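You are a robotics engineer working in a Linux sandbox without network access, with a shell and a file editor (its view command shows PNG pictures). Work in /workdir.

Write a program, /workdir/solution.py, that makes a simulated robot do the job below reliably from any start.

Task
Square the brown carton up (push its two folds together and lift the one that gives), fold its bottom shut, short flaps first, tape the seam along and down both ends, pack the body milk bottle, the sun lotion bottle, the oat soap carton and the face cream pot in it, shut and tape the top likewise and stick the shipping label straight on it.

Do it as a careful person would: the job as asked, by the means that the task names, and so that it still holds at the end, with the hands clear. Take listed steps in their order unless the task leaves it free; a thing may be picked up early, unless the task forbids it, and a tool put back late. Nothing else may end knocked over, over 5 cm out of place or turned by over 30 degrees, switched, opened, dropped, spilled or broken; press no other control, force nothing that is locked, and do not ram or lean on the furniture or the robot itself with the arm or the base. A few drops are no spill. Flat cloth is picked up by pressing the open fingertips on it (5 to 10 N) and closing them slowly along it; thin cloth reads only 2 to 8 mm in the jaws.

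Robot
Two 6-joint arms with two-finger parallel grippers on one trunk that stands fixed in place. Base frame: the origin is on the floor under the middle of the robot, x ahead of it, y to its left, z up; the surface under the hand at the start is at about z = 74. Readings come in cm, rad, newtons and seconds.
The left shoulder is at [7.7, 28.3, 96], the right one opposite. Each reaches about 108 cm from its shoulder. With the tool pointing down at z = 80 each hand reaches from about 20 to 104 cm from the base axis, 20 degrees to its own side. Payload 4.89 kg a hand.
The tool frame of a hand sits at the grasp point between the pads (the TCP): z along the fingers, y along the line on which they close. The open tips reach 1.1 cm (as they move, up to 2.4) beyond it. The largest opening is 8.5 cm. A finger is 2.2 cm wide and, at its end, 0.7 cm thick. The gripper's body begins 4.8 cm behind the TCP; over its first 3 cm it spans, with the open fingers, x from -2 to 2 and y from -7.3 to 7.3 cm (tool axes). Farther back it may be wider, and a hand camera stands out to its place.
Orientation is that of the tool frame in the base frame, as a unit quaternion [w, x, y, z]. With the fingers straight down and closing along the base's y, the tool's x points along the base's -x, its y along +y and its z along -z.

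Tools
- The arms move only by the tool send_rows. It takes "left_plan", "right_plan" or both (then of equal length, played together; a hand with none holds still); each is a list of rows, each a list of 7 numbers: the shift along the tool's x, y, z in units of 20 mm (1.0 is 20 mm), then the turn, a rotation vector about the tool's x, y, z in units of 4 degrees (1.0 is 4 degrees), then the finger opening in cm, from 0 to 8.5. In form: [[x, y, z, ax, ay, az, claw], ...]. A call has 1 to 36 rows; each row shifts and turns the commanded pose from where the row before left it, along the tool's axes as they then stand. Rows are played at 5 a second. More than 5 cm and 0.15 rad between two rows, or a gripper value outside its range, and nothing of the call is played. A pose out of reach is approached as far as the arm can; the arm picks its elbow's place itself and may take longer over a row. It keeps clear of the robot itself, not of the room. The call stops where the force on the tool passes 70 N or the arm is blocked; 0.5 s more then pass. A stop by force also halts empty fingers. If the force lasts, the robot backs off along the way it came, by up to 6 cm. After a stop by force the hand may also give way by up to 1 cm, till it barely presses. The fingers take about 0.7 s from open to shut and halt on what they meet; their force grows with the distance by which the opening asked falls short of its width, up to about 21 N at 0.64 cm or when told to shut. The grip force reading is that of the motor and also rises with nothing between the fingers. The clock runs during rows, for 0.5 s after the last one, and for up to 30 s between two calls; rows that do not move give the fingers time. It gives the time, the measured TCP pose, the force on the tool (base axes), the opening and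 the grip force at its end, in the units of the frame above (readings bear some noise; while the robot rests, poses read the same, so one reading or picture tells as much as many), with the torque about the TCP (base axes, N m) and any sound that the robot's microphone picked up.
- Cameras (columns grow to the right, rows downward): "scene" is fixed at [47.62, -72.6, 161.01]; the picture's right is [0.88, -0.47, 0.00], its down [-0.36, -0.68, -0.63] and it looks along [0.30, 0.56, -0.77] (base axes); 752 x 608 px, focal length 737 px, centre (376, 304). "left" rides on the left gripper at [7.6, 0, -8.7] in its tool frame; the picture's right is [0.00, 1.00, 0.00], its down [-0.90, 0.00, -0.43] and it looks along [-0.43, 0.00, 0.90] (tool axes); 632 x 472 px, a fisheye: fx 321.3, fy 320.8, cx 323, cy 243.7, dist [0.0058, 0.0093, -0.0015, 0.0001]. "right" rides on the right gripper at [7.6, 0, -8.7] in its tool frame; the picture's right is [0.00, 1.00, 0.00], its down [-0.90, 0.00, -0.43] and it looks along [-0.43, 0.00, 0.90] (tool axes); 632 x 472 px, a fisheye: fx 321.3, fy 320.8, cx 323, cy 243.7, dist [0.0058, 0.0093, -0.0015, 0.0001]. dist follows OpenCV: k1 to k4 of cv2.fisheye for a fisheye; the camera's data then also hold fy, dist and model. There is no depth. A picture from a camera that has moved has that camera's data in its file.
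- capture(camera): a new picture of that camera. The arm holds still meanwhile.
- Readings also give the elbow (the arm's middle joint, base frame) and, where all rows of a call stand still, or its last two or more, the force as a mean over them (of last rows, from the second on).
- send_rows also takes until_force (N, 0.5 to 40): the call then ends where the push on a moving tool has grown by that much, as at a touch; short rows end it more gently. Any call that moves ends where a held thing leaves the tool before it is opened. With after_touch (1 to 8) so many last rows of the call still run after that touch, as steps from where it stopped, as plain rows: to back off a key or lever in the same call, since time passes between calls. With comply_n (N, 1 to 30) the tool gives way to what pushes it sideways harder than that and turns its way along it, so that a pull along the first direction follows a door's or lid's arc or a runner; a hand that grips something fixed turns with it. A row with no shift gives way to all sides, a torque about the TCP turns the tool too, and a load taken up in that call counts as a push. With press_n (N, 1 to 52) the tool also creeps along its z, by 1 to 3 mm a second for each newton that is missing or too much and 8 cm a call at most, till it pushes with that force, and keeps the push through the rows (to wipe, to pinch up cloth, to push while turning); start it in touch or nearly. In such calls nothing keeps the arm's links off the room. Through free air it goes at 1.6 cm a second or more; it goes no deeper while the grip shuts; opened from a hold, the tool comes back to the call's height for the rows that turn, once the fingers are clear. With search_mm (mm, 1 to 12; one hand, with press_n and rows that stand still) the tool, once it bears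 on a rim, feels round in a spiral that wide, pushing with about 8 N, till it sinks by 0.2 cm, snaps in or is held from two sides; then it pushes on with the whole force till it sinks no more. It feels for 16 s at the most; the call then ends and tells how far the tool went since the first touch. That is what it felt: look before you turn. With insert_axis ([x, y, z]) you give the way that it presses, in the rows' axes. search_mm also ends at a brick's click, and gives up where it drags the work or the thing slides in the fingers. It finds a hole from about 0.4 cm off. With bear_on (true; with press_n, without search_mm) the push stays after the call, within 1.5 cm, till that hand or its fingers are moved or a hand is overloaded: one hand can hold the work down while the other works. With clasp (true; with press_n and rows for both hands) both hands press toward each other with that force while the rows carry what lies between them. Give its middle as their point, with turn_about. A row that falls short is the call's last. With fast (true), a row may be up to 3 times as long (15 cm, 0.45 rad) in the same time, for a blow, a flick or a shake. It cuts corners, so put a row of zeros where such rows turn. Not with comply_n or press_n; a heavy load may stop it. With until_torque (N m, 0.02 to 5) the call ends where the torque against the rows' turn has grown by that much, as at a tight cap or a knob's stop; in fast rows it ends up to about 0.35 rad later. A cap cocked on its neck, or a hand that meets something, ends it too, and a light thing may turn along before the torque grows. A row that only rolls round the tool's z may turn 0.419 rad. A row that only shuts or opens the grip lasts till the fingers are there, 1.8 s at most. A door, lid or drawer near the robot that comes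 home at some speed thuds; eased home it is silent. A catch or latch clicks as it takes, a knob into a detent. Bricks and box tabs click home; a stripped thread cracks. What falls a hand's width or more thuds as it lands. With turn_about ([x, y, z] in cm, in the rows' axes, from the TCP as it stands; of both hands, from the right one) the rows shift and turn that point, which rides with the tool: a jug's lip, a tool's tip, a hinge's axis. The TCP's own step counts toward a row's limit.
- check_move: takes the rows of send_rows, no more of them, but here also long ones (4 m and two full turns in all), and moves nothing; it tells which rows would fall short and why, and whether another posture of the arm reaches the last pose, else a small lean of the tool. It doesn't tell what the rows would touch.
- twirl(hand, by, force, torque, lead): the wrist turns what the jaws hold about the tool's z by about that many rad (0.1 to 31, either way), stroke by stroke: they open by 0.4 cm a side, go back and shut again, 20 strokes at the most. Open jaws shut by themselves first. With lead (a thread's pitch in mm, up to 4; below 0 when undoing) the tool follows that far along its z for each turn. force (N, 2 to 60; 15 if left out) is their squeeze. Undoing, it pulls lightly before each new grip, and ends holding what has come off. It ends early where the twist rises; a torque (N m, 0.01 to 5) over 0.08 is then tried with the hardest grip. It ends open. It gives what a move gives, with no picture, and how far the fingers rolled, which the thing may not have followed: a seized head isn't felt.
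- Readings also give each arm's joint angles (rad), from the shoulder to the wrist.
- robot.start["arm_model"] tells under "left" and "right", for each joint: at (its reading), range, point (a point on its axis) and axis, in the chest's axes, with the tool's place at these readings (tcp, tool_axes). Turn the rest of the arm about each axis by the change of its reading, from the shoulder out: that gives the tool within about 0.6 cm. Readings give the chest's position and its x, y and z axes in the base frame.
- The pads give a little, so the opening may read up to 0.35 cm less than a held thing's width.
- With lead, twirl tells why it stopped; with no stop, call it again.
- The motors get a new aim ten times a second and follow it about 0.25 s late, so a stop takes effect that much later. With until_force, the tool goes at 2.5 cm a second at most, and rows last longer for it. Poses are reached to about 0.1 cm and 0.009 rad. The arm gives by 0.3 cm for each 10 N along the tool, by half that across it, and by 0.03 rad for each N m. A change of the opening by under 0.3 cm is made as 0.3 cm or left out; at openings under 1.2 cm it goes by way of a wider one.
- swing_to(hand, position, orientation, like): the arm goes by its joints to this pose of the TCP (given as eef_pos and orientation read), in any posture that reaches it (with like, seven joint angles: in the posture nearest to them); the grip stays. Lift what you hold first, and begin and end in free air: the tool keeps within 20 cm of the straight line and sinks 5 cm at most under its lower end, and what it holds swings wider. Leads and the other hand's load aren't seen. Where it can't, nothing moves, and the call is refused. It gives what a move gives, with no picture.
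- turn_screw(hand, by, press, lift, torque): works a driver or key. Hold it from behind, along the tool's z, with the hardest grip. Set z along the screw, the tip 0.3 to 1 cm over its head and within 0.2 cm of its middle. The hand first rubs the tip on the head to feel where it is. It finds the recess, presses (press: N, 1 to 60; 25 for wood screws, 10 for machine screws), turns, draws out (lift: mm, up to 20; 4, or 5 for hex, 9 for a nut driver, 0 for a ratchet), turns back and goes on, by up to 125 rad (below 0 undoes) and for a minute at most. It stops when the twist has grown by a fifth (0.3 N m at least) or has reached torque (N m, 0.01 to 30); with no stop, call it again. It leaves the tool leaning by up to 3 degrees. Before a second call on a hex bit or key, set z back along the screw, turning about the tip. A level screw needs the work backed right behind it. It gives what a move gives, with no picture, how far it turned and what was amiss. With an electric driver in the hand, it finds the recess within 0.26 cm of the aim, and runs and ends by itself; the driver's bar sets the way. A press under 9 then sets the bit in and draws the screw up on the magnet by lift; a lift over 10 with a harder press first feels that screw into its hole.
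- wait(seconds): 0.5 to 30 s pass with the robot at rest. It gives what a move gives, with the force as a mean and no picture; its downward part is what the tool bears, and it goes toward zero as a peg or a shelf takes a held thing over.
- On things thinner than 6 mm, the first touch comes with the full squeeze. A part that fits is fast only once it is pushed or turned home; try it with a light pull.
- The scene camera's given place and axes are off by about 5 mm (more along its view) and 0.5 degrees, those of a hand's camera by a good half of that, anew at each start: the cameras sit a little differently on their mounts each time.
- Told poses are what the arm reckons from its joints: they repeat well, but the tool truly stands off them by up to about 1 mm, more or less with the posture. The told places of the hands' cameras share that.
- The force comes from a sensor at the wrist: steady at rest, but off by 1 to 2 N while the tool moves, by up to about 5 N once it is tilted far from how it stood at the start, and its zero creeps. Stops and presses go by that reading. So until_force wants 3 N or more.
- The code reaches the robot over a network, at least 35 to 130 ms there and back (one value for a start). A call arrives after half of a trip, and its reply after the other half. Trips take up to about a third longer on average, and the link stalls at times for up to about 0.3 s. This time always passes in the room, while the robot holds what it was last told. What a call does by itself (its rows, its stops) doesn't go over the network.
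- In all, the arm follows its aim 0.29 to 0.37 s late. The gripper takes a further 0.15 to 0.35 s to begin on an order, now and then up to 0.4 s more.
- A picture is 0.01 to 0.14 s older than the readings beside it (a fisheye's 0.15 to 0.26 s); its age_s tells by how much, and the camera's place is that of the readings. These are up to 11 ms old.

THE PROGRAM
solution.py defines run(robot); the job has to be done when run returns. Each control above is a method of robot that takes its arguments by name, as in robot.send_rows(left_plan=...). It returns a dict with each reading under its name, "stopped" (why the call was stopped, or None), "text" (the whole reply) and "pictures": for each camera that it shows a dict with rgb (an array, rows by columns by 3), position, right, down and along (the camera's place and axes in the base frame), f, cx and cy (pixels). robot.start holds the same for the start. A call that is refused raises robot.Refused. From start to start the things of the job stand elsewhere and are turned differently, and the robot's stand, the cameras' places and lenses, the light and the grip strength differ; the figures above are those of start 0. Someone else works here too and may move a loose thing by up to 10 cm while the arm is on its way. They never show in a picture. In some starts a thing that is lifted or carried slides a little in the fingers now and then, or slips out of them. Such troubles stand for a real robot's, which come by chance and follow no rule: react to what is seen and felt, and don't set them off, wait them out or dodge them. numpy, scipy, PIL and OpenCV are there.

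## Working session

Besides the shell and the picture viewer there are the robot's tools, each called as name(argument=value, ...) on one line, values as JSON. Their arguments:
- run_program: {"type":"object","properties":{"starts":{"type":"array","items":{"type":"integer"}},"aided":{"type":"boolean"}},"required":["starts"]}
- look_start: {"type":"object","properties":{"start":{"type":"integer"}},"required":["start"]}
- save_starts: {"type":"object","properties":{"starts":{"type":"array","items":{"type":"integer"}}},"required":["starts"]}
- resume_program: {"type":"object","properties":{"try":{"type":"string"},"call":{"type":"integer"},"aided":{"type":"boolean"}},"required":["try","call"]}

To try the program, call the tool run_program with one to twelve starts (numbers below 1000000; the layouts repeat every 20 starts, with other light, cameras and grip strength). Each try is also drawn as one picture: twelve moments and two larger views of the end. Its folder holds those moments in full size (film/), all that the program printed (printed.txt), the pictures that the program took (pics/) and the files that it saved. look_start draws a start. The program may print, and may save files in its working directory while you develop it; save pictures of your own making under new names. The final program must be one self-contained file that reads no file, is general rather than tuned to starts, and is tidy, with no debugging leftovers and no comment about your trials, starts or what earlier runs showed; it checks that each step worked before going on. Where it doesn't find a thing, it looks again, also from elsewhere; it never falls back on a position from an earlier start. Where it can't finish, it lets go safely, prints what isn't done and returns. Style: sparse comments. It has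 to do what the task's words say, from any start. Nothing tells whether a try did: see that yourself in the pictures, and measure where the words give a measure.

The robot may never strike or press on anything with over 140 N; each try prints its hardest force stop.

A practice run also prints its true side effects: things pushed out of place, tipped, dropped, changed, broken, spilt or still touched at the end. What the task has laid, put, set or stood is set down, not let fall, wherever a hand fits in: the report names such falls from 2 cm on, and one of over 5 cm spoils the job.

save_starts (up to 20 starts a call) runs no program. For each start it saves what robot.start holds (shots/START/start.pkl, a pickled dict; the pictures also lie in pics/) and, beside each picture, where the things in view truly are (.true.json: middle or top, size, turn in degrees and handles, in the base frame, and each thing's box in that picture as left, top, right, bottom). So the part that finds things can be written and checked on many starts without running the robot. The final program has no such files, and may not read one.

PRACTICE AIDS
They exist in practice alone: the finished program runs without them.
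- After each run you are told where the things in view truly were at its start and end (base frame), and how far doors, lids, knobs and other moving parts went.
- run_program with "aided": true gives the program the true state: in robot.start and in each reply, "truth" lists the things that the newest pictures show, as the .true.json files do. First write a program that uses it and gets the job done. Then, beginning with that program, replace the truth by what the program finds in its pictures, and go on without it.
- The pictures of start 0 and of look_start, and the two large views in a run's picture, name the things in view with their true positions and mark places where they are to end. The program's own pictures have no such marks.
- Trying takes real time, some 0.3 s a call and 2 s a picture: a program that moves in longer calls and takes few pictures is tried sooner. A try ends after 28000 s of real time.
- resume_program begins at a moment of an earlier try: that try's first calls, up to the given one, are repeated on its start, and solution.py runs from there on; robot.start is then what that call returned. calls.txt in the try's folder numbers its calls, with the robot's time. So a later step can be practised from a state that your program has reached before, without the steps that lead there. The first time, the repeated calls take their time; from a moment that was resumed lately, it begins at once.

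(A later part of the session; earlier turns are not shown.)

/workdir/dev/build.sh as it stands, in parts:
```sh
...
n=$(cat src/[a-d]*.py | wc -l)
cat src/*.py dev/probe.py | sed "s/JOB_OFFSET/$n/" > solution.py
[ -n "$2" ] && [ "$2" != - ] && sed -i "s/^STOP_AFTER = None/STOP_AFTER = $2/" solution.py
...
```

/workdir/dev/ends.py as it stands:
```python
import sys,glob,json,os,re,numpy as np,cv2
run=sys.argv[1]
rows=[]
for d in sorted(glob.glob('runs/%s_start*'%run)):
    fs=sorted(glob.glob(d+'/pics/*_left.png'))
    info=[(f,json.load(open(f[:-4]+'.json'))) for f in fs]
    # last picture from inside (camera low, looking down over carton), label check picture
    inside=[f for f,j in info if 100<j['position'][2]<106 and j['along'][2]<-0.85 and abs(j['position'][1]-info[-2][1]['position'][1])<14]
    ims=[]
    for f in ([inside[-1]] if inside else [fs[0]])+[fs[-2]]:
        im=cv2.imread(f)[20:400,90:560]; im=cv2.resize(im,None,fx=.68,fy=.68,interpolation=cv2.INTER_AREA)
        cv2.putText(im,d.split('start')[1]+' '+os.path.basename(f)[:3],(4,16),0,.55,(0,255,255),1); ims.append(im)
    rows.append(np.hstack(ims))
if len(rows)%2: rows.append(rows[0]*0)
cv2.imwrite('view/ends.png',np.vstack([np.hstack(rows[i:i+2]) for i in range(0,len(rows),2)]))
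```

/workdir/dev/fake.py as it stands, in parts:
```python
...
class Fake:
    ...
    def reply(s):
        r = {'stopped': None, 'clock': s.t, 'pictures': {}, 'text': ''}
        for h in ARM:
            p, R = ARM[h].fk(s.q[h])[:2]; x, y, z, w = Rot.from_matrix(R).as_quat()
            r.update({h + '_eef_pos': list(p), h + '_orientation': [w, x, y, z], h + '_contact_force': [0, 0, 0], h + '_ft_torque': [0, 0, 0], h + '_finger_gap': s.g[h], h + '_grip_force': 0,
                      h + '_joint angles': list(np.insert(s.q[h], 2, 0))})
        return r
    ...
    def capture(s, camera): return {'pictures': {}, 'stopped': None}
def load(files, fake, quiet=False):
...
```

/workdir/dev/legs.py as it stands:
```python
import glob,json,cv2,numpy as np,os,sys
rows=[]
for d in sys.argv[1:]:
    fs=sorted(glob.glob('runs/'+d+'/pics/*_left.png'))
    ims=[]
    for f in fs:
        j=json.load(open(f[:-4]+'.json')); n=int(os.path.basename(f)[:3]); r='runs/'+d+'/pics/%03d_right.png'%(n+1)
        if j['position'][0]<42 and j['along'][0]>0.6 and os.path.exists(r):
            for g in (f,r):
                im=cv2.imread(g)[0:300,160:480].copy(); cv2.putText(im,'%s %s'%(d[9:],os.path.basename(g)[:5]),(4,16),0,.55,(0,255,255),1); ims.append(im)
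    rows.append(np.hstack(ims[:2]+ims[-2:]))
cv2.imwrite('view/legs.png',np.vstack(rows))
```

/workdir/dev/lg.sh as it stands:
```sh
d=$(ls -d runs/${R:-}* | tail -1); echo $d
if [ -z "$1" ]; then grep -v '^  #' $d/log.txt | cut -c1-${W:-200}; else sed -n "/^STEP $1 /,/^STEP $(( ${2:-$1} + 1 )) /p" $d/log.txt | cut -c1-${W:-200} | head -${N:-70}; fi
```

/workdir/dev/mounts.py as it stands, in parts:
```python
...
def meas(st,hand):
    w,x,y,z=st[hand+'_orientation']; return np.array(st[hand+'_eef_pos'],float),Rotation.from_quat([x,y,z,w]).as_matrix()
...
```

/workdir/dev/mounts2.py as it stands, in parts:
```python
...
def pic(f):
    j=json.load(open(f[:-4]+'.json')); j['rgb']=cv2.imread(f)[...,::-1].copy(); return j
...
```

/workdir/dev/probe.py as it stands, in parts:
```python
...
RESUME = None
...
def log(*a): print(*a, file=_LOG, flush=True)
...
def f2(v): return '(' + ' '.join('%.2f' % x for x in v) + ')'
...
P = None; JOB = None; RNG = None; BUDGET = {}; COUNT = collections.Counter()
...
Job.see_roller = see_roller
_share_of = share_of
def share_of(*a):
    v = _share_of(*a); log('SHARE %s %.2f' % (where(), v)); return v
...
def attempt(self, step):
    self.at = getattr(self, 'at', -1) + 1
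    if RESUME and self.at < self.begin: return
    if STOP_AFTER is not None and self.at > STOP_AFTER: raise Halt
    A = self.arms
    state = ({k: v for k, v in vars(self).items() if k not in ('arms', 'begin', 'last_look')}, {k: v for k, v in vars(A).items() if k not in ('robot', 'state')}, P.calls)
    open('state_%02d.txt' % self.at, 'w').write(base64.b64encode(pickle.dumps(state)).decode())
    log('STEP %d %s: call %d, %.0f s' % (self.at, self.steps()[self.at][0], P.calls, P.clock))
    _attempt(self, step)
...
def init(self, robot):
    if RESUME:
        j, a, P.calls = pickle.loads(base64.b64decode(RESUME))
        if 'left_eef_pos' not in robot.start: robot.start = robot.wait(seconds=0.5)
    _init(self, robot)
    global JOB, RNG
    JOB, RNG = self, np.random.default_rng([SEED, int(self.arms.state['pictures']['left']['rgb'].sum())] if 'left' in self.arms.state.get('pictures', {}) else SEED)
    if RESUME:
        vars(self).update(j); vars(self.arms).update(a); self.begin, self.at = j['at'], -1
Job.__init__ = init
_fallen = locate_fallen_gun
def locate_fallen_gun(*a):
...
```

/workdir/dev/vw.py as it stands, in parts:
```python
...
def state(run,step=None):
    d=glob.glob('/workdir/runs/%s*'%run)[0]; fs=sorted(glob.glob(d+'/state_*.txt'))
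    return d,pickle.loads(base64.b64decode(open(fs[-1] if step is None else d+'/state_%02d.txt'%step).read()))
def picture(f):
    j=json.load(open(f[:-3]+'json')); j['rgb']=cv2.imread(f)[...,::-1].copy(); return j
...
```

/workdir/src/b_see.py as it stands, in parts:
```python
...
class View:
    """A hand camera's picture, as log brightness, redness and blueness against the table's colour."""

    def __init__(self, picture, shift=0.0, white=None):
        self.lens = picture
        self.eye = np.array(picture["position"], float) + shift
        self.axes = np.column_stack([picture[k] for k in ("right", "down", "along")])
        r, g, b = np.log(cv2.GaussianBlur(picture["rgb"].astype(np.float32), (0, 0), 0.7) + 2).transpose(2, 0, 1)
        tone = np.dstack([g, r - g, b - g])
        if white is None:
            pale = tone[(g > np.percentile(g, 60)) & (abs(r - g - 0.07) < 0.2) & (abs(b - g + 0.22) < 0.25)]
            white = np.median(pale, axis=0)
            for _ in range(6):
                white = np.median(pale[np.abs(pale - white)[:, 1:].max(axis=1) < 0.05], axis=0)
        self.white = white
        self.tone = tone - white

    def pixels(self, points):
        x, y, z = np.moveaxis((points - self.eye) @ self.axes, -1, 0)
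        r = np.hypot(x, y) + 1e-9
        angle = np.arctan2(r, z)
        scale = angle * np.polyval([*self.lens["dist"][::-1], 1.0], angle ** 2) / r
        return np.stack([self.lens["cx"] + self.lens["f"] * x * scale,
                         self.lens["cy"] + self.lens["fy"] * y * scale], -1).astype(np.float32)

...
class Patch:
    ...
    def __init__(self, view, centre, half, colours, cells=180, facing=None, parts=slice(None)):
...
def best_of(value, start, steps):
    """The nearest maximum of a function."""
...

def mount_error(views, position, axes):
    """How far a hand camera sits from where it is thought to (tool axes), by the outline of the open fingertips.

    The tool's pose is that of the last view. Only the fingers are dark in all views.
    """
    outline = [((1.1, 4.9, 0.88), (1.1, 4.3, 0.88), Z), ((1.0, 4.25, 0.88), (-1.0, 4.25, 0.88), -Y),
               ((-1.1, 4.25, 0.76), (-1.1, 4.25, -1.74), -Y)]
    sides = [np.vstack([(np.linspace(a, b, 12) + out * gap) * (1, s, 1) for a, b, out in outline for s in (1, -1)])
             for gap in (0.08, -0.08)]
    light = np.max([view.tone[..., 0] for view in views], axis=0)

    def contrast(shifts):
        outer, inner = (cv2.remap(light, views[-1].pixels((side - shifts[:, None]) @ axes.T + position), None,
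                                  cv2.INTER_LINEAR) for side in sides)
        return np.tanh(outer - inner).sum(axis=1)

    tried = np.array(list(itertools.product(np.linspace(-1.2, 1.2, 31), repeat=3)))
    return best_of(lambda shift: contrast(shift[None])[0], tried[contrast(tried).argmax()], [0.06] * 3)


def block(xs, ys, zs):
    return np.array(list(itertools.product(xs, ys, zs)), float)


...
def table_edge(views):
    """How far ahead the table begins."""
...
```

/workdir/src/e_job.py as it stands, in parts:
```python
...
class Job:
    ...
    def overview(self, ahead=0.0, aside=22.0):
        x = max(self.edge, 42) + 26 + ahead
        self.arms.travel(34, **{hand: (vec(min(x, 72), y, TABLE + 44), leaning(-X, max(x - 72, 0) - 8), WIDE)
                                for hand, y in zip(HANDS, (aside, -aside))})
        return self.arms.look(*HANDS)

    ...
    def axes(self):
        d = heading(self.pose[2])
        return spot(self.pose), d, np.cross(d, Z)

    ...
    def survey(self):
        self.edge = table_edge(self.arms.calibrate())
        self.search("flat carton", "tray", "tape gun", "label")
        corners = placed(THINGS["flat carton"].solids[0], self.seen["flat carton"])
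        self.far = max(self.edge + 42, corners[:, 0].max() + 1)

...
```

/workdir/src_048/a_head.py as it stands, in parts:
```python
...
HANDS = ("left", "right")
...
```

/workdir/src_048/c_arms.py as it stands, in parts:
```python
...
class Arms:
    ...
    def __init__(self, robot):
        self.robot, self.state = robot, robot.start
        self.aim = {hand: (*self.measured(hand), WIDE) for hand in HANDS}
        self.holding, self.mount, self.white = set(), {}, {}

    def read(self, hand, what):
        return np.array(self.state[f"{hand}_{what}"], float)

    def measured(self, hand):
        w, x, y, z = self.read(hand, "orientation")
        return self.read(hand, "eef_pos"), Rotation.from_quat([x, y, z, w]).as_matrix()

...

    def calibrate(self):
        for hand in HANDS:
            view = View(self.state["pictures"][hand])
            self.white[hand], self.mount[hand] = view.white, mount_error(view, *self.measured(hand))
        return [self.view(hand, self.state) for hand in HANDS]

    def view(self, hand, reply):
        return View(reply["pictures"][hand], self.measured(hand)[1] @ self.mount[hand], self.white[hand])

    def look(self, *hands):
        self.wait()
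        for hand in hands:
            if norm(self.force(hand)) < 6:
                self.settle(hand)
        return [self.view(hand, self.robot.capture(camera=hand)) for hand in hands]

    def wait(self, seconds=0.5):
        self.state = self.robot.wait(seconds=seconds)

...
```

View /workdir/view/mounts.png

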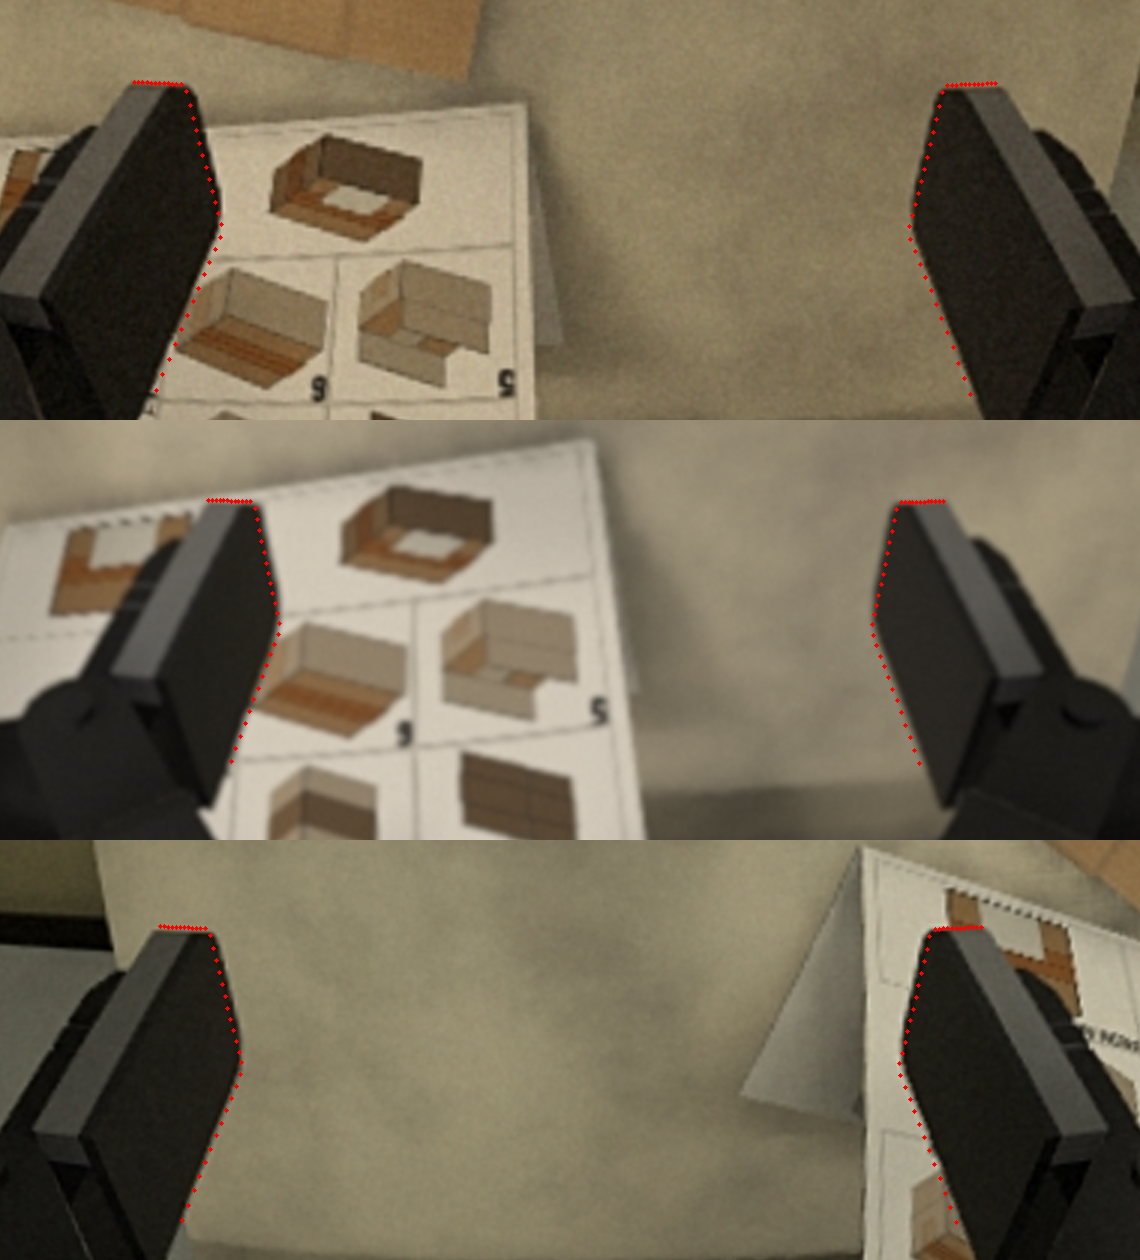

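```bash
cd /workdir; python3 - <<'E'
def sub(p,*pairs):
    s=open(p).read()
    for a,b in pairs:
        assert s.count(a)==1,(a,s.count(a)); s=s.replace(a,b)
    open(p,'w').write(s)
s=open('src/b_see.py').read()
a=s.index('def mount_error'); b=s.index('def block(')
s=s[:a]+'''def mount_error(view, earlier, position, axes):
    """How far a hand camera sits from its supposed place, by the outline of the open fingertips."""
    outline = [((1.1, 4.9, 0.88), (1.1, 4.3, 0.88), Z), ((1.0, 4.25, 0.88), (-1.0, 4.25, 0.88), -Y),
               ((-1.1, 4.25, 0.76), (-1.1, 4.25, -1.74), -Y)]
    sides = [np.vstack([(np.linspace(a, b, 12) + out * gap) * (1, s, 1) for a, b, out in outline for s in (1, -1)])
             @ axes.T + position for gap in (0.08, -0.08)]
    light = np.maximum(view.tone, earlier.tone)[..., 0]  # only the fingers are dark in both

    def contrast(shifts):
        outer, inner = (cv2.remap(light, view.pixels(side - shifts[:, None] @ view.axes.T), None, cv2.INTER_LINEAR)
                        for side in sides)
        return np.tanh(outer - inner).sum(axis=1)

    tried = block(*(np.linspace(-reach, reach, 25) for reach in (0.9, 0.9, 2.0)))
    return best_of(lambda shift: contrast(shift[None])[0], tried[contrast(tried).argmax()], (0.06, 0.06, 0.12))


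'''+s[b:]
open('src/b_see.py','w').write(s)
sub('src/b_see.py',('''    def __init__(self, picture, shift=0.0, white=None):
        self.lens = picture
        self.eye = np.array(picture["position"], float) + shift
        self.axes = np.column_stack([picture[k] for k in ("right", "down", "along")])
''','''    def __init__(self, picture, shift=(0, 0, 0), white=None):
        self.lens = picture
        self.axes = np.column_stack([picture[k] for k in ("right", "down", "along")])
        self.eye = self.axes @ shift + picture["position"]
'''))
sub('src/c_arms.py',('''        self.holding, self.mount, self.white = set(), {}, {}
''','''        self.first_view = {hand: View(robot.start["pictures"][hand]) for hand in HANDS}
        self.mount = {hand: np.zeros(3) for hand in HANDS}
        self.holding = set()
'''),('''    def calibrate(self):
        for hand in HANDS:
            view = View(self.state["pictures"][hand])
            self.white[hand], self.mount[hand] = view.white, mount_error(view, *self.measured(hand))
        return [self.view(hand, self.state) for hand in HANDS]

    def view(self, hand, reply):
        return View(reply["pictures"][hand], self.measured(hand)[1] @ self.mount[hand], self.white[hand])
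''','''    def calibrate(self, views):
        for hand, view in zip(HANDS, views):
            self.mount[hand] += mount_error(view, self.first_view[hand], *self.measured(hand))
'''),('''        return [self.view(hand, self.robot.capture(camera=hand)) for hand in hands]
''','''        return [View(self.robot.capture(camera=hand)["pictures"][hand], self.mount[hand], self.first_view[hand].white)
                for hand in hands]
'''))
sub('src/e_job.py',('''        self.edge = table_edge(self.arms.calibrate())
''','''        self.edge = table_edge(self.arms.first_view.values())
        self.arms.calibrate(self.overview())
'''))
sub('dev/probe.py',('''if k not in ('robot', 'state')}, P.calls)''','''if k not in ('robot', 'state', 'first_view')}, P.calls, {h: v.white for h, v in A.first_view.items()})'''),
('''        j, a, P.calls = pickle.loads(base64.b64decode(RESUME))
        if 'left_eef_pos' not in robot.start: robot.start = robot.wait(seconds=0.5)
''','''        j, a, P.calls, whites = pickle.loads(base64.b64decode(RESUME))
        robot.start = dict(robot.wait(seconds=0.5), pictures={h: robot.capture(camera=h)['pictures'][h] for h in HANDS})
'''),
('''        vars(self).update(j); vars(self.arms).update(a); self.begin, self.at = j['at'], -1
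''','''        vars(self).update(j); vars(self.arms).update(a); self.begin, self.at = j['at'], -1
        for h in HANDS: self.arms.first_view[h].white = whites[h]
'''),
('''_share_of = share_of
''','''_mount_error = mount_error
def mount_error(*a):
    v = _mount_error(*a); log('MOUNT', f2(v)); return v
_share_of = share_of
'''))
E
grep -n "calibrate\|\.mount\|\.white\|mount_error" dev/dry2.py dev/fake.py dev/ends.py dev/legs.py dev/ev_all.py | head
cat > dev/mounts5.py <<'E'
import sys; sys.path.insert(0,'/workdir/dev')
from mounts2 import *
import mounts2
def views_of(s,hand,n=6):
    st=load(s); p,a=meas(st,hand); v0=View(st['pictures'][hand])
    rel_p=v0.axes.T@(p-v0.eye); rel_a=v0.axes.T@a
    run=glob.glob('/workdir/runs/04[89]_start%d'%s)[0]
    return [(v,v.eye+v.axes@rel_p,v.axes@rel_a) for v in (View(pic(f),(0,0,0),v0.white) for f in sorted(glob.glob(run+'/pics/*_%s.png'%hand))[:n])]
def one(a):
    V=views_of(*a,2); m=mount_error(V[1][0],V[0][0],*V[1][1:]); return np.r_[m,V[1][2].T@V[1][0].axes@m]
with Pool(2) as p: R=np.array(p.map(one,[(s,h) for s in range(200,220) for h in HANDS]))
print(R[[4,5,32,33]],R.mean(0),R.std(0),abs(R).max(0))
E
OMP_NUM_THREADS=1 python3 dev/mounts5.py; dev/build.sh dev -
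```

```text
dev/dry2.py:18:Arms.calibrate=lambda self:[None,None]; Arms.view=lambda self,h,r:None; Arms.check_hold=lambda self,h:None
[[ 0.09  0.12 -0.89  0.28  0.09 -0.85]
 [-0.06 -0.15  0.11  0.09 -0.06  0.17]
 [ 0.24  0.41  1.19 -0.88  0.24  0.9 ]
 [ 0.01  0.15  0.22 -0.23  0.01  0.13]] [-0.01  0.06  0.02 -0.07 -0.01 -0.01] [0.19 0.2  0.42 0.29 0.19 0.37] [0.42 0.41 1.19 0.88 0.42 0.9 ]
```

run_program(starts=[216,219,210], aided=true)

```text
start 216: the program ran to its end; ended at 411 s after 205 calls; force stops 0; side effects: none; picture: runs/052_start216/film.png
truly, at the start (base frame, cm): brown carton middle [58.9, 8.6, 74.2], turned -12.0 degrees; body milk bottle middle [50.2, 44.4, 75.7], turned -1.0 degrees; brown carton inside top [57.9, 4.2, 81.8], turned -12.0 degrees; sun lotion bottle middle [58.6, 44.3, 75.7], turned -1.0 degrees; oat soap carton middle [49.9, 30.4, 75.9], turned -1.0 degrees; face cream pot middle [58.3, 30.2, 76.4], turned -1.0 degrees; shipping label middle [56.8, -47.2, 81.5], turned -120.0 degrees; brown carton left bottom flap middle [53.6, 1.0, 74.8], turned to 0.0 degrees (shut 90.0, open 0.0); yellow kit tray middle [54.3, 37.8, 74.9], turned -1.0 degrees; brown carton front bottom flap middle [57.0, -0.1, 74.2], turned to 0.0 degrees (shut 90.0, open 0.0); brown carton back bottom flap middle [71.6, -3.3, 75.1], turned to 0.0 degrees (shut 90.0, open 0.0); brown carton left wall middle [55.4, 9.3, 74.8], turned to 2.0 degrees (shut 90.0, open 0.0); red tape gun middle [67.2, -24.4, 76.9], turned -22.0 degrees; brown carton right bottom flap middle [75.1, -3.7, 74.4], turned to -0.0 degrees (shut 90.0, open 0.0); brown carton back wall middle [73.5, 5.4, 75.1], turned to 178.0 degrees (shut 90.0, open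 0.0); brown carton left top flap middle [57.2, 17.6, 74.8], turned to 0.0 degrees (shut 90.0, open 0.0)
truly, at the end (base frame, cm): brown carton middle [55.4, -6.6, 86.6], turned -20.0 degrees; body milk bottle middle [50.2, 44.4, 75.7], turned -1.0 degrees; brown carton inside top [57.9, 0.6, 91.1], turned -20.0 degrees; sun lotion bottle middle [58.6, 44.3, 75.7], turned -1.0 degrees; oat soap carton middle [49.9, 30.4, 75.9], turned -1.0 degrees; face cream pot middle [58.3, 30.2, 76.4], turned -1.0 degrees; shipping label middle [56.8, -47.2, 81.5], turned -120.0 degrees; red tape gun middle [95.1, -13.7, 78.9], turned 112.0 degrees; leaflet middle [104.9, -1.7, 87.3], turned -73.0 degrees; brown carton right wall middle [68.8, -3.3, 86.6], turned to 87.4 degrees (shut 90.0, open 0.0); brown carton right top flap middle [68.8, -3.3, 78.2], turned to -0.9 degrees (shut 90.0, open 0.0); brown carton right bottom flap middle [65.2, -1.9, 91.3], turned to 90.9 degrees (shut 90.0, open 0.0)
truly, parts that move: brown carton left bottom flap turns from 90 (shut) to 0 (open) degrees: 0 at the start, 0 to 150 on the way, 90.9 at the end; brown carton front bottom flap turns from 90 (shut) to 0 (open) degrees: 0 at the start, 0 to 90.3 on the way, 53.3 at the end; brown carton back bottom flap turns from 90 (shut) to 0 (open) degrees: 0 at the start, 0 to 90.3 on the way, 53.3 at the end; brown carton left wall turns from 90 (shut) to 0 (open) degrees: 2 at the start, 2 to 134.9 on the way, 87.4 at the end; brown carton right bottom flap turns from 90 (shut) to 0 (open) degrees: -0 at the start, -0.2 to 150.1 on the way, 90.9 at the end; brown carton back wall turns from 90 (shut) to 0 (open) degrees: 178 at the start, 45.1 to 178 on the way, 92.6 at the end; brown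 carton left top flap turns from 90 (shut) to 0 (open) degrees: 0 at the start, 0 to 0.6 on the way, 0.1 at the end; brown carton back top flap turns from 90 (shut) to 0 (open) degrees: 0 at the start, 0 to 3 on the way, 1.5 at the end
Trying again: the thing slipped out of the fingers
Trying again: the end of the tape gun's handle isn't free
Trying again: the end of the tape gun's handle isn't free
Trying again: the end of the tape gun's handle isn't free
Could not tape the bottom: the end of the tape gun's handle isn't free.
Not done: tape the bottom; put the tape gun back; tip the carton on its end; set it upright; spread the top flaps; pack the body milk bottle; pack the sun lotion bottle; pack the oat soap carton; pack the face cream pot; fold the top's short flaps; fold the top's long flaps; tape the top; put the tape gun back; lay the label on; press the label down; take the hands away.

start 219: the program ran to its end; ended at 885 s after 413 calls; force stops 0; side effects: none; picture: runs/052_start219/film.png
truly, at the start (base frame, cm): brown carton middle [54.8, 6.2, 74.2], turned -90.0 degrees; body milk bottle middle [60.8, 31.9, 75.7], turned 95.0 degrees; brown carton inside top [50.3, 6.2, 81.8], turned -90.0 degrees; sun lotion bottle middle [60.1, 40.3, 75.7], turned 95.0 degrees; oat soap carton middle [74.8, 33.2, 75.9], turned 95.0 degrees; face cream pot middle [74.1, 41.6, 76.4], turned 95.0 degrees; shipping label middle [56.3, -44.0, 81.5], turned -90.0 degrees; brown carton back wall middle [54.8, -8.8, 75.1], turned to 178.0 degrees (shut 90.0, open 0.0); brown carton back top flap middle [63.7, -8.8, 75.1], turned to 0.0 degrees (shut 90.0, open 0.0); brown carton back bottom flap middle [45.9, -8.8, 75.1], turned to 0.0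 degrees (shut 90.0, open 0.0); yellow kit tray middle [67.0, 36.7, 74.9], turned 95.0 degrees; brown carton front top flap middle [63.7, 6.2, 74.2], turned to 0.0 degrees (shut 90.0, open 0.0); brown carton left wall middle [54.8, 9.7, 74.8], turned to 2.0 degrees (shut 90.0, open 0.0); brown carton front bottom flap middle [45.9, 6.2, 74.2], turned to 0.0 degrees (shut 90.0, open 0.0); red tape gun middle [56.8, -29.5, 76.9], turned 0.0 degrees; brown carton left top flap middle [63.3, 9.7, 74.8], turned to 0.0 degrees (shut 90.0, open 0.0)
truly, at the end (base frame, cm): brown carton middle [57.4, -7.0, 79.2], turned 158.0 degrees; shipping label middle [59.3, -3.5, 84.5], turned -112.0 degrees; brown carton back top flap middle [61.2, 3.9, 84.3], turned to 90.2 degrees (shut 90.0, open 0.0); brown carton left top flap middle [66.8, -2.8, 83.9], turned to 90.0 degrees (shut 90.0, open 0.0); brown carton front top flap middle [58.8, -3.5, 84.3], turned to 90.3 degrees (shut 90.0, open 0.0); brown carton right top flap middle [53.3, 3.1, 83.9], turned to 90.0 degrees (shut 90.0, open 0.0); brown carton back wall middle [62.6, 7.4, 79.2], turned to 92.5 degrees (shut 90.0, open 0.0); red tape gun middle [57.0, -29.9, 76.9], turned 1.0 degrees; brown carton left wall middle [70.4, -4.1, 79.2], turned to 87.5 degrees (shut 90.0, open 0.0)
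truly, parts that move: brown carton back wall turns from 90 (shut) to 0 (open) degrees: 178 at the start, 45.4 to 178 on the way, 92.5 at the end; brown carton back top flap turns from 90 (shut) to 0 (open) degrees: 0 at the start, -104.9 to 90.3 on the way, 90.2 at the end; brown carton back bottom flap turns from 90 (shut) to 0 (open) degrees: 0 at the start, 0 to 90.3 on the way, 90 at the end; brown carton front top flap turns from 90 (shut) to 0 (open) degrees: 0 at the start, -105.3 to 90.3 on the way, 90.3 at the end; brown carton left wall turns from 90 (shut) to 0 (open) degrees: 2 at the start, 2 to 134.6 on the way, 87.5 at the end; brown carton front bottom flap turns from 90 (shut) to 0 (open) degrees: 0 at the start, 0 to 90.3 on the way, 90 at the end; brown carton left top flap turns from 90 (shut) to 0 (open) degrees: 0 at the start, 0 to 146.6 on the way, 90 at the end; brown carton left bottom flap turns from 90 (shut) to 0 (open) degrees: 0 at the start, -0.2 to 147.6 on the way, 89.7 at the end
The carton is packed, taped and labelled.

start 210: the program ran to its end; ended at 891 s after 429 calls; force stops 0; side effects: none; picture: runs/052_start210/film.png
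truly, at the start (base frame, cm): body milk bottle middle [87.5, 38.8, 75.7], turned -98.0 degrees; brown carton inside top [70.2, 7.8, 81.8], turned -75.0 degrees; sun lotion bottle middle [86.3, 30.5, 75.7], turned -98.0 degrees; oat soap carton middle [73.6, 40.9, 75.9], turned -98.0 degrees; face cream pot middle [72.4, 32.6, 76.4], turned -98.0 degrees; shipping label middle [77.4, -46.7, 81.5], turned -119.0 degrees; red tape gun middle [77.5, -30.4, 76.9], turned 0.0 degrees; brown carton right bottom flap middle [71.2, -11.1, 74.4], turned to -0.0 degrees (shut 90.0, open 0.0); brown carton back bottom flap middle [69.9, -7.8, 75.1], turned to 0.0 degrees (shut 90.0, open 0.0); brown carton right wall middle [79.4, -8.9, 74.4], turned to 2.0 degrees (shut 90.0, open 0.0); brown carton back wall middle [78.5, -5.5, 75.1], turned to 178.0 degrees (shut 90.0, open 0.0); brown carton right top flap middle [87.6, -6.6, 74.4], turned to -0.0 degrees (shut 90.0, open 0.0); label feeder middle [79.6, -47.9, 77.7], turned -119.0 degrees; brown carton back top flap middle [87.0, -3.1, 75.1], turned to 0.0 degrees (shut 90.0, open 0.0); yellow kit tray middle [80.4, 35.6, 74.9], turned -98.0 degrees; brown carton front bottom flap middle [66.0, 6.6, 74.2], turned to 0.0 degrees (shut 90.0, open 0.0)
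truly, at the end (base frame, cm): brown carton middle [68.4, -6.9, 79.2], turned 160.0 degrees; shipping label middle [69.9, -2.6, 84.5], turned -111.0 degrees; brown carton back top flap middle [71.8, 4.1, 84.3], turned to 90.2 degrees (shut 90.0, open 0.0); brown carton front top flap middle [69.7, -3.4, 84.3], turned to 90.2 degrees (shut 90.0, open 0.0); brown carton right top flap middle [63.9, 3.1, 83.9], turned to 89.9 degrees (shut 90.0, open 0.0); brown carton left top flap middle [77.6, -2.3, 83.9], turned to 89.9 degrees (shut 90.0, open 0.0); brown carton back wall middle [73.1, 7.7, 79.2], turned to 92.6 degrees (shut 90.0, open 0.0); red tape gun middle [77.5, -30.1, 76.9], turned -1.0 degrees; brown carton left wall middle [81.2, -3.5, 79.2], turned to 87.4 degrees (shut 90.0, open 0.0); brown carton right wall middle [60.3, 4.3, 79.2], turned to 87.4 degrees (shut 90.0, open 0.0)
truly, parts that move: brown carton right bottom flap turns from 90 (shut) to 0 (open) degrees: -0 at the start, -0.5 to 149 on the way, 89.7 at the end; brown carton back bottom flap turns from 90 (shut) to 0 (open) degrees: 0 at the start, 0 to 90.3 on the way, 90 at the end; brown carton right wall turns from 90 (shut) to 0 (open) degrees: 2 at the start, 2 to 135 on the way, 87.4 at the end; brown carton back wall turns from 90 (shut) to 0 (open) degrees: 178 at the start, 45 to 178 on the way, 92.6 at the end; brown carton right top flap turns from 90 (shut) to 0 (open) degrees: -0 at the start, -0 to 146.4 on the way, 89.9 at the end; brown carton back top flap turns from 90 (shut) to 0 (open) degrees: 0 at the start, -107 to 90.3 on the way, 90.2 at the end; brown carton front bottom flap turns from 90 (shut) to 0 (open) degrees: 0 at the start, 0 to 90.3 on the way, 90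 at the end; brown carton left wall turns from 90 (shut) to 0 (open) degrees: 2 at the start, 2 to 135 on the way, 87.4 at the end
Trying again: the thing slipped out of the fingers
The carton is packed, taped and labelled.
```

```bash
cd /workdir; cat runs/049_start219/printed.txt; cat runs/049_start210/printed.txt; R=050_start219 W=200 N=60 dev/lg.sh 19 21; ls runs/049_start219/pics | tail -22 | grep png
```

```text
Trying again: it doesn't lie flat and straight
Trying again: it doesn't lie flat and straight
Trying again: it doesn't lie flat and straight
Trying again: it doesn't lie flat and straight
Could not press the label down: it doesn't lie flat and straight.
Not done: press the label down; take the hands away.
Trying again: the thing slipped out of the fingers
Trying again: the thing slipped out of the fingers
The carton is packed, taped and labelled.
runs/050_start219
STEP 19 lay the label on: call 368, 800 s
  #369 804s see_carton:136 l(63.6 10.6 103.2) F(-1.9 0.2 0.1) g8.5 r(56.2 -10.2 103.3) F(0.5 -0.2 -0.7) g8.5 C(57.2 -7.0 79.2)159/90 mid(59.70 0.30 79.20) W88 Fb90 Bb90 Lb90 Ft90 Bt90 Lt90 Rt90 
  #370 806s see_carton:138 wait  C(57.2 -7.0 79.2)159/90 mid(59.70 0.30 79.20) W88 Fb90 Bb90 Lb90 Ft90 Bt90 Lt90 Rt90 
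FIT #372 see_carton:143 (59.90 0.22 159.53 90.16 90.56 90.06 90.57) share 0.92 | C(57.2 -7.0 79.2)159/90 mid(59.70 0.30 79.20) W88 Fb90 Bb90 Lb90 Ft90 Bt90 Lt90 Rt90 (0.6s)
FIT #372 see_carton:143 (59.90 0.22 159.53 90.16 90.56 90.06 90.57) share 0.92 | C(57.2 -7.0 79.2)159/90 mid(59.70 0.30 79.20) W88 Fb90 Bb90 Lb90 Ft90 Bt90 Lt90 Rt90 (0.2s)
  #373 808s lay_label:704 l(60.8 2.6 96.0) F(-2.4 0.0 0.1) g8.5 C(57.2 -7.0 79.2)159/90 mid(59.70 0.30 79.20) W88 Fb90 Bb90 Lb90 Ft90 Bt90 Lt90 Rt90 
  #374 812s find:116 r(56.4 -44.3 101.0) F(0.4 -0.1 0.3) g8.5 C(57.2 -7.0 79.2)159/90 mid(59.70 0.30 79.20) W88 Fb90 Bb90 Lb90 Ft90 Bt90 Lt90 Rt90 
  #375 813s find:117 wait  C(57.2 -7.0 79.2)159/90 mid(59.70 0.30 79.20) W88 Fb90 Bb90 Lb90 Ft90 Bt90 Lt90 Rt90 
SEE #376 find:117 label: (56.3 -44.2 -0.1) share 0.88 true (56.3 -44.0 0.0) err(-0.03 -0.16 -0.10) (0.0s)
  #377 817s take_label:695 r(51.5 -53.1 83.6) F(1.0 -2.2 0.4) g3.0 C(57.2 -7.0 79.2)159/90 mid(59.70 0.30 79.20) W88 Fb90 Bb90 Ft90 Bt90 Lt90 Rt90 
  #378 820s take_label:696 r(51.6 -48.3 82.6) F(0.8 -2.6 0.1) g3.0 C(57.2 -7.0 79.2)159/90 mid(59.70 0.30 79.20) W88 Bb90 Ft90 Bt90 Lt90 Rt90 
  #379 822s take_label:697 r(51.6 -48.3 83.1) F(0.8 -1.9 -0.3) g0.0 C(57.2 -7.0 79.2)159/90 mid(59.70 0.30 79.20) W88 Bb90 Ft90 Bt90 Lt90 Rt90 
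  #380 826s take_label:698 r(51.6 -50.1 92.6) F(0.5 -1.9 0.0) g0.0 C(57.2 -7.0 79.2)159/90 mid(59.70 0.30 79.20) W88 Fb90 Bb90 Ft90 Bt90 Lt90 Rt90 
  #381 830s lay_label:720 r(53.2 -4.6 89.8) F(0.4 -1.6 0.9) g0.0 C(57.2 -7.0 79.2)159/90 mid(59.70 0.30 79.20) W88 Fb90 Bb90 Lb90 Ft90 Bt90 Lt90 Rt90 
  #382 831s lay_label:721 wait  C(57.2 -7.0 79.2)159/90 mid(59.70 0.30 79.20) W88 Fb90 Bb90 Lb90 Ft90 Bt90 Lt90 Rt90 
FIT #383 lay_label:721 (0.21 0.16 -1.95) share 0.92 | C(57.2 -7.0 79.2)159/90 mid(59.70 0.30 79.20) W88 Fb90 Bb90 Lb90 Ft90 Bt90 Lt90 Rt90 (0.0s)
  #384 833s lay_label:725 r(53.2 -4.8 87.3) F(1.1 -1.9 1.2) g0.0 C(57.2 -7.0 79.2)159/90 mid(59.70 0.30 79.20) W88 Fb90 Bb90 Lb90 Ft90 Bt90 Lt90 Rt90 
  #385 835s lay_label:726 r(53.3 -4.8 87.0) F(0.8 -2.3 1.5) g1.0 C(57.2 -7.0 79.2)159/90 mid(59.70 0.30 79.20) W88 Fb90 Bb90 Lb90 Ft90 Bt90 Lt90 Rt90 
  #386 837s lay_label:727 l(59.5 -0.9 88.7) F(-2.1 0.3 0.2) g6.0 C(57.2 -7.0 79.2)159/90 mid(59.70 0.30 79.20) W88 Fb90 Bb90 Lb90 Ft90 Bt90 Lt90 Rt90 
  #387 840s lay_label:728 l(59.6 -0.9 86.6) F(-2.7 -1.1 11.3) g6.0 C(57.2 -7.0 79.2)159/90 mid(59.70 0.30 79.20) W88 Fb90 Bb90 Lb90 Ft90 Bt90 Lt90 Rt90 
  #388 843s lay_label:729 r(51.5 -9.5 87.1) F(0.9 -1.5 0.8) g1.0 C(57.2 -7.0 79.2)159/90 mid(59.70 0.30 79.20) W88 Fb90 Bb90 Lb90 Ft90 Bt90 Lt90 Rt90 
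  #389 846s lay_label:730 r(49.1 -16.0 93.4) F(0.5 -1.6 0.7) g1.0 C(57.2 -7.0 79.2)159/90 mid(59.70 0.30 79.20) W88 Fb90 Bb90 Lb90 Ft90 Bt90 Lt90 Rt90 
STEP 20 press the label down: call 389, 846 s
  #390 848s press_label:738 l(59.7 -0.3 87.4) F(-0.6 0.3 -0.1) g8.0 C(57.2 -7.0 79.2)159/90 mid(59.70 0.30 79.20) W88 Fb90 Bb90 Lb90 Ft90 Bt90 Lt90 Rt90 
  #391 850s press_label:739 l(59.8 -0.3 85.6) F(-0.5 0.4 6.7) g8.6 C(57.2 -7.0 79.2)159/90 mid(59.70 0.30 79.20) W88 Fb90 Bb90 Lb90 Ft90 Bt90 Lt90 Rt90 
  #392 852s press_label:738 l(59.8 -0.1 88.4) F(-0.7 0.0 -0.0) g2.6 C(57.2 -7.0 79.2)159/90 mid(59.70 0.30 79.20) W88 Fb90 Bb90 Lb90 Ft90 Bt90 Lt90 Rt90 
  #393 854s press_label:739 l(59.8 -0.2 86.9) F(-2.5 0.8 10.9) g2.7 C(57.2 -7.0 79.2)159/90 mid(59.70 0.30 79.20) W88 Fb90 Bb90 Lb90 Ft90 Bt90 Lt90 Rt90 
  #394 856s press_label:738 l(58.9 -2.4 87.4) F(-0.5 0.1 -0.3) g8.1 C(57.2 -7.0 79.2)159/90 mid(59.70 0.30 79.20) W88 Fb90 Bb90 Lb90 Ft90 Bt90 Lt90 Rt90 
  #395 858s press_label:739 l(58.9 -2.4 85.7) F(-2.6 0.1 9.1) g8.5 C(57.2 -7.0 79.2)159/90 mid(59.70 0.30 79.20) W88 Fb90 Bb90 Lb90 Ft90 Bt90 Lt90 Rt90 
STOP #396 860s press_label:738 of 6 rows: stopped in row 3 (left hand): the held thing left the tool; the commanded pose is now the measured one heard None
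  #397 861s press_label:738 l(58.9 -2.4 88.4) F(-0.8 0.1 -0.2) g2.6 C(57.2 -7.0 79.2)159/90 mid(59.70 0.30 79.20) W88 Fb90 Bb90 Lb90 Ft90 Bt90 Lt90 Rt90 
  #398 863s press_label:739 l(59.0 -2.3 86.9) F(-2.3 0.6 9.8) g2.6 C(57.2 -7.0 79.2)159/90 mid(59.70 0.30 79.20) W88 Fb90 Bb90 Lb90 Ft90 Bt90 Lt90 Rt90 
  #399 865s press_label:738 l(58.1 -4.6 87.4) F(-0.7 0.0 -0.2) g8.0 C(57.2 -7.0 79.2)159/90 mid(59.70 0.30 79.20) W88 Fb90 Bb90 Lb90 Ft90 Bt90 Lt90 Rt90 
  #400 867s press_label:739 l(58.1 -4.7 85.7) F(-1.3 -1.2 6.5) g8.4 C(57.2 -7.0 79.2)159/90 mid(59.70 0.30 79.20) W88 Fb90 Bb90 Lb90 Ft90 Bt90 Lt90 Rt90 
  #401 869s press_label:738 l(58.1 -4.5 88.4) F(-0.8 0.1 -0.6) g2.6 C(57.2 -7.0 79.2)159/90 mid(59.70 0.30 79.20) W88 Fb90 Bb90 Lb90 Ft90 Bt90 Lt90 Rt90 
  #402 871s press_label:739 l(58.1 -4.5 86.9) F(-2.8 0.9 13.1) g2.6 C(57.2 -7.0 79.2)159/90 mid(59.70 0.25 79.20) W88 Fb90 Bb90 Lb90 Ft90 Bt90 Lt90 Rt90 
  #403 873s press_label:740 l(60.8 2.6 95.9) F(-2.4 0.3 0.1) g8.5 C(57.2 -7.0 79.2)159/90 mid(59.70 0.30 79.20) W88 Fb90 Bb90 Lb90 Ft90 Bt90 Lt90 Rt90 
  #404 874s press_label:742 wait  C(57.2 -7.0 79.2)159/90 mid(59.70 0.30 79.20) W88 Fb90 Bb90 Lb90 Ft90 Bt90 Lt90 Rt90 
FIT #405 press_label:742 (59.19 -2.70 158.18) share 0.96 | C(57.2 -7.0 79.2)159/90 mid(59.70 0.30 79.20) W88 Fb90 Bb90 Lb90 Ft90 Bt90 Lt90 Rt90 (0.0s)
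STEP 21 take the hands away: call 405, 874 s
  #406 880s overview:94 l(67.9 22.0 118.0) F(-0.7 -0.1 0.1) g8.5 r(68.0 -22.0 118.0) F(0.0 -0.7 -0.3) g8.5 C(57.2 -7.0 79.2)159/90 mid(59.70 0.30 79.20) W88 Ft90 Bt90 Lt90 Rt90 
  #407 881s overview:96 wait  C(57.2 -7.0 79.2)159/90 mid(59.70 0.30 79.20) W88 Ft90 Bt90 Lt90 Rt90 
END call 409, 881 s
413_left.png
414_right.png
417_left.png
418_right.png
422_right.png
430_left.png
453_left.png
474_left.png
495_left.png
516_left.png
538_left.png
```

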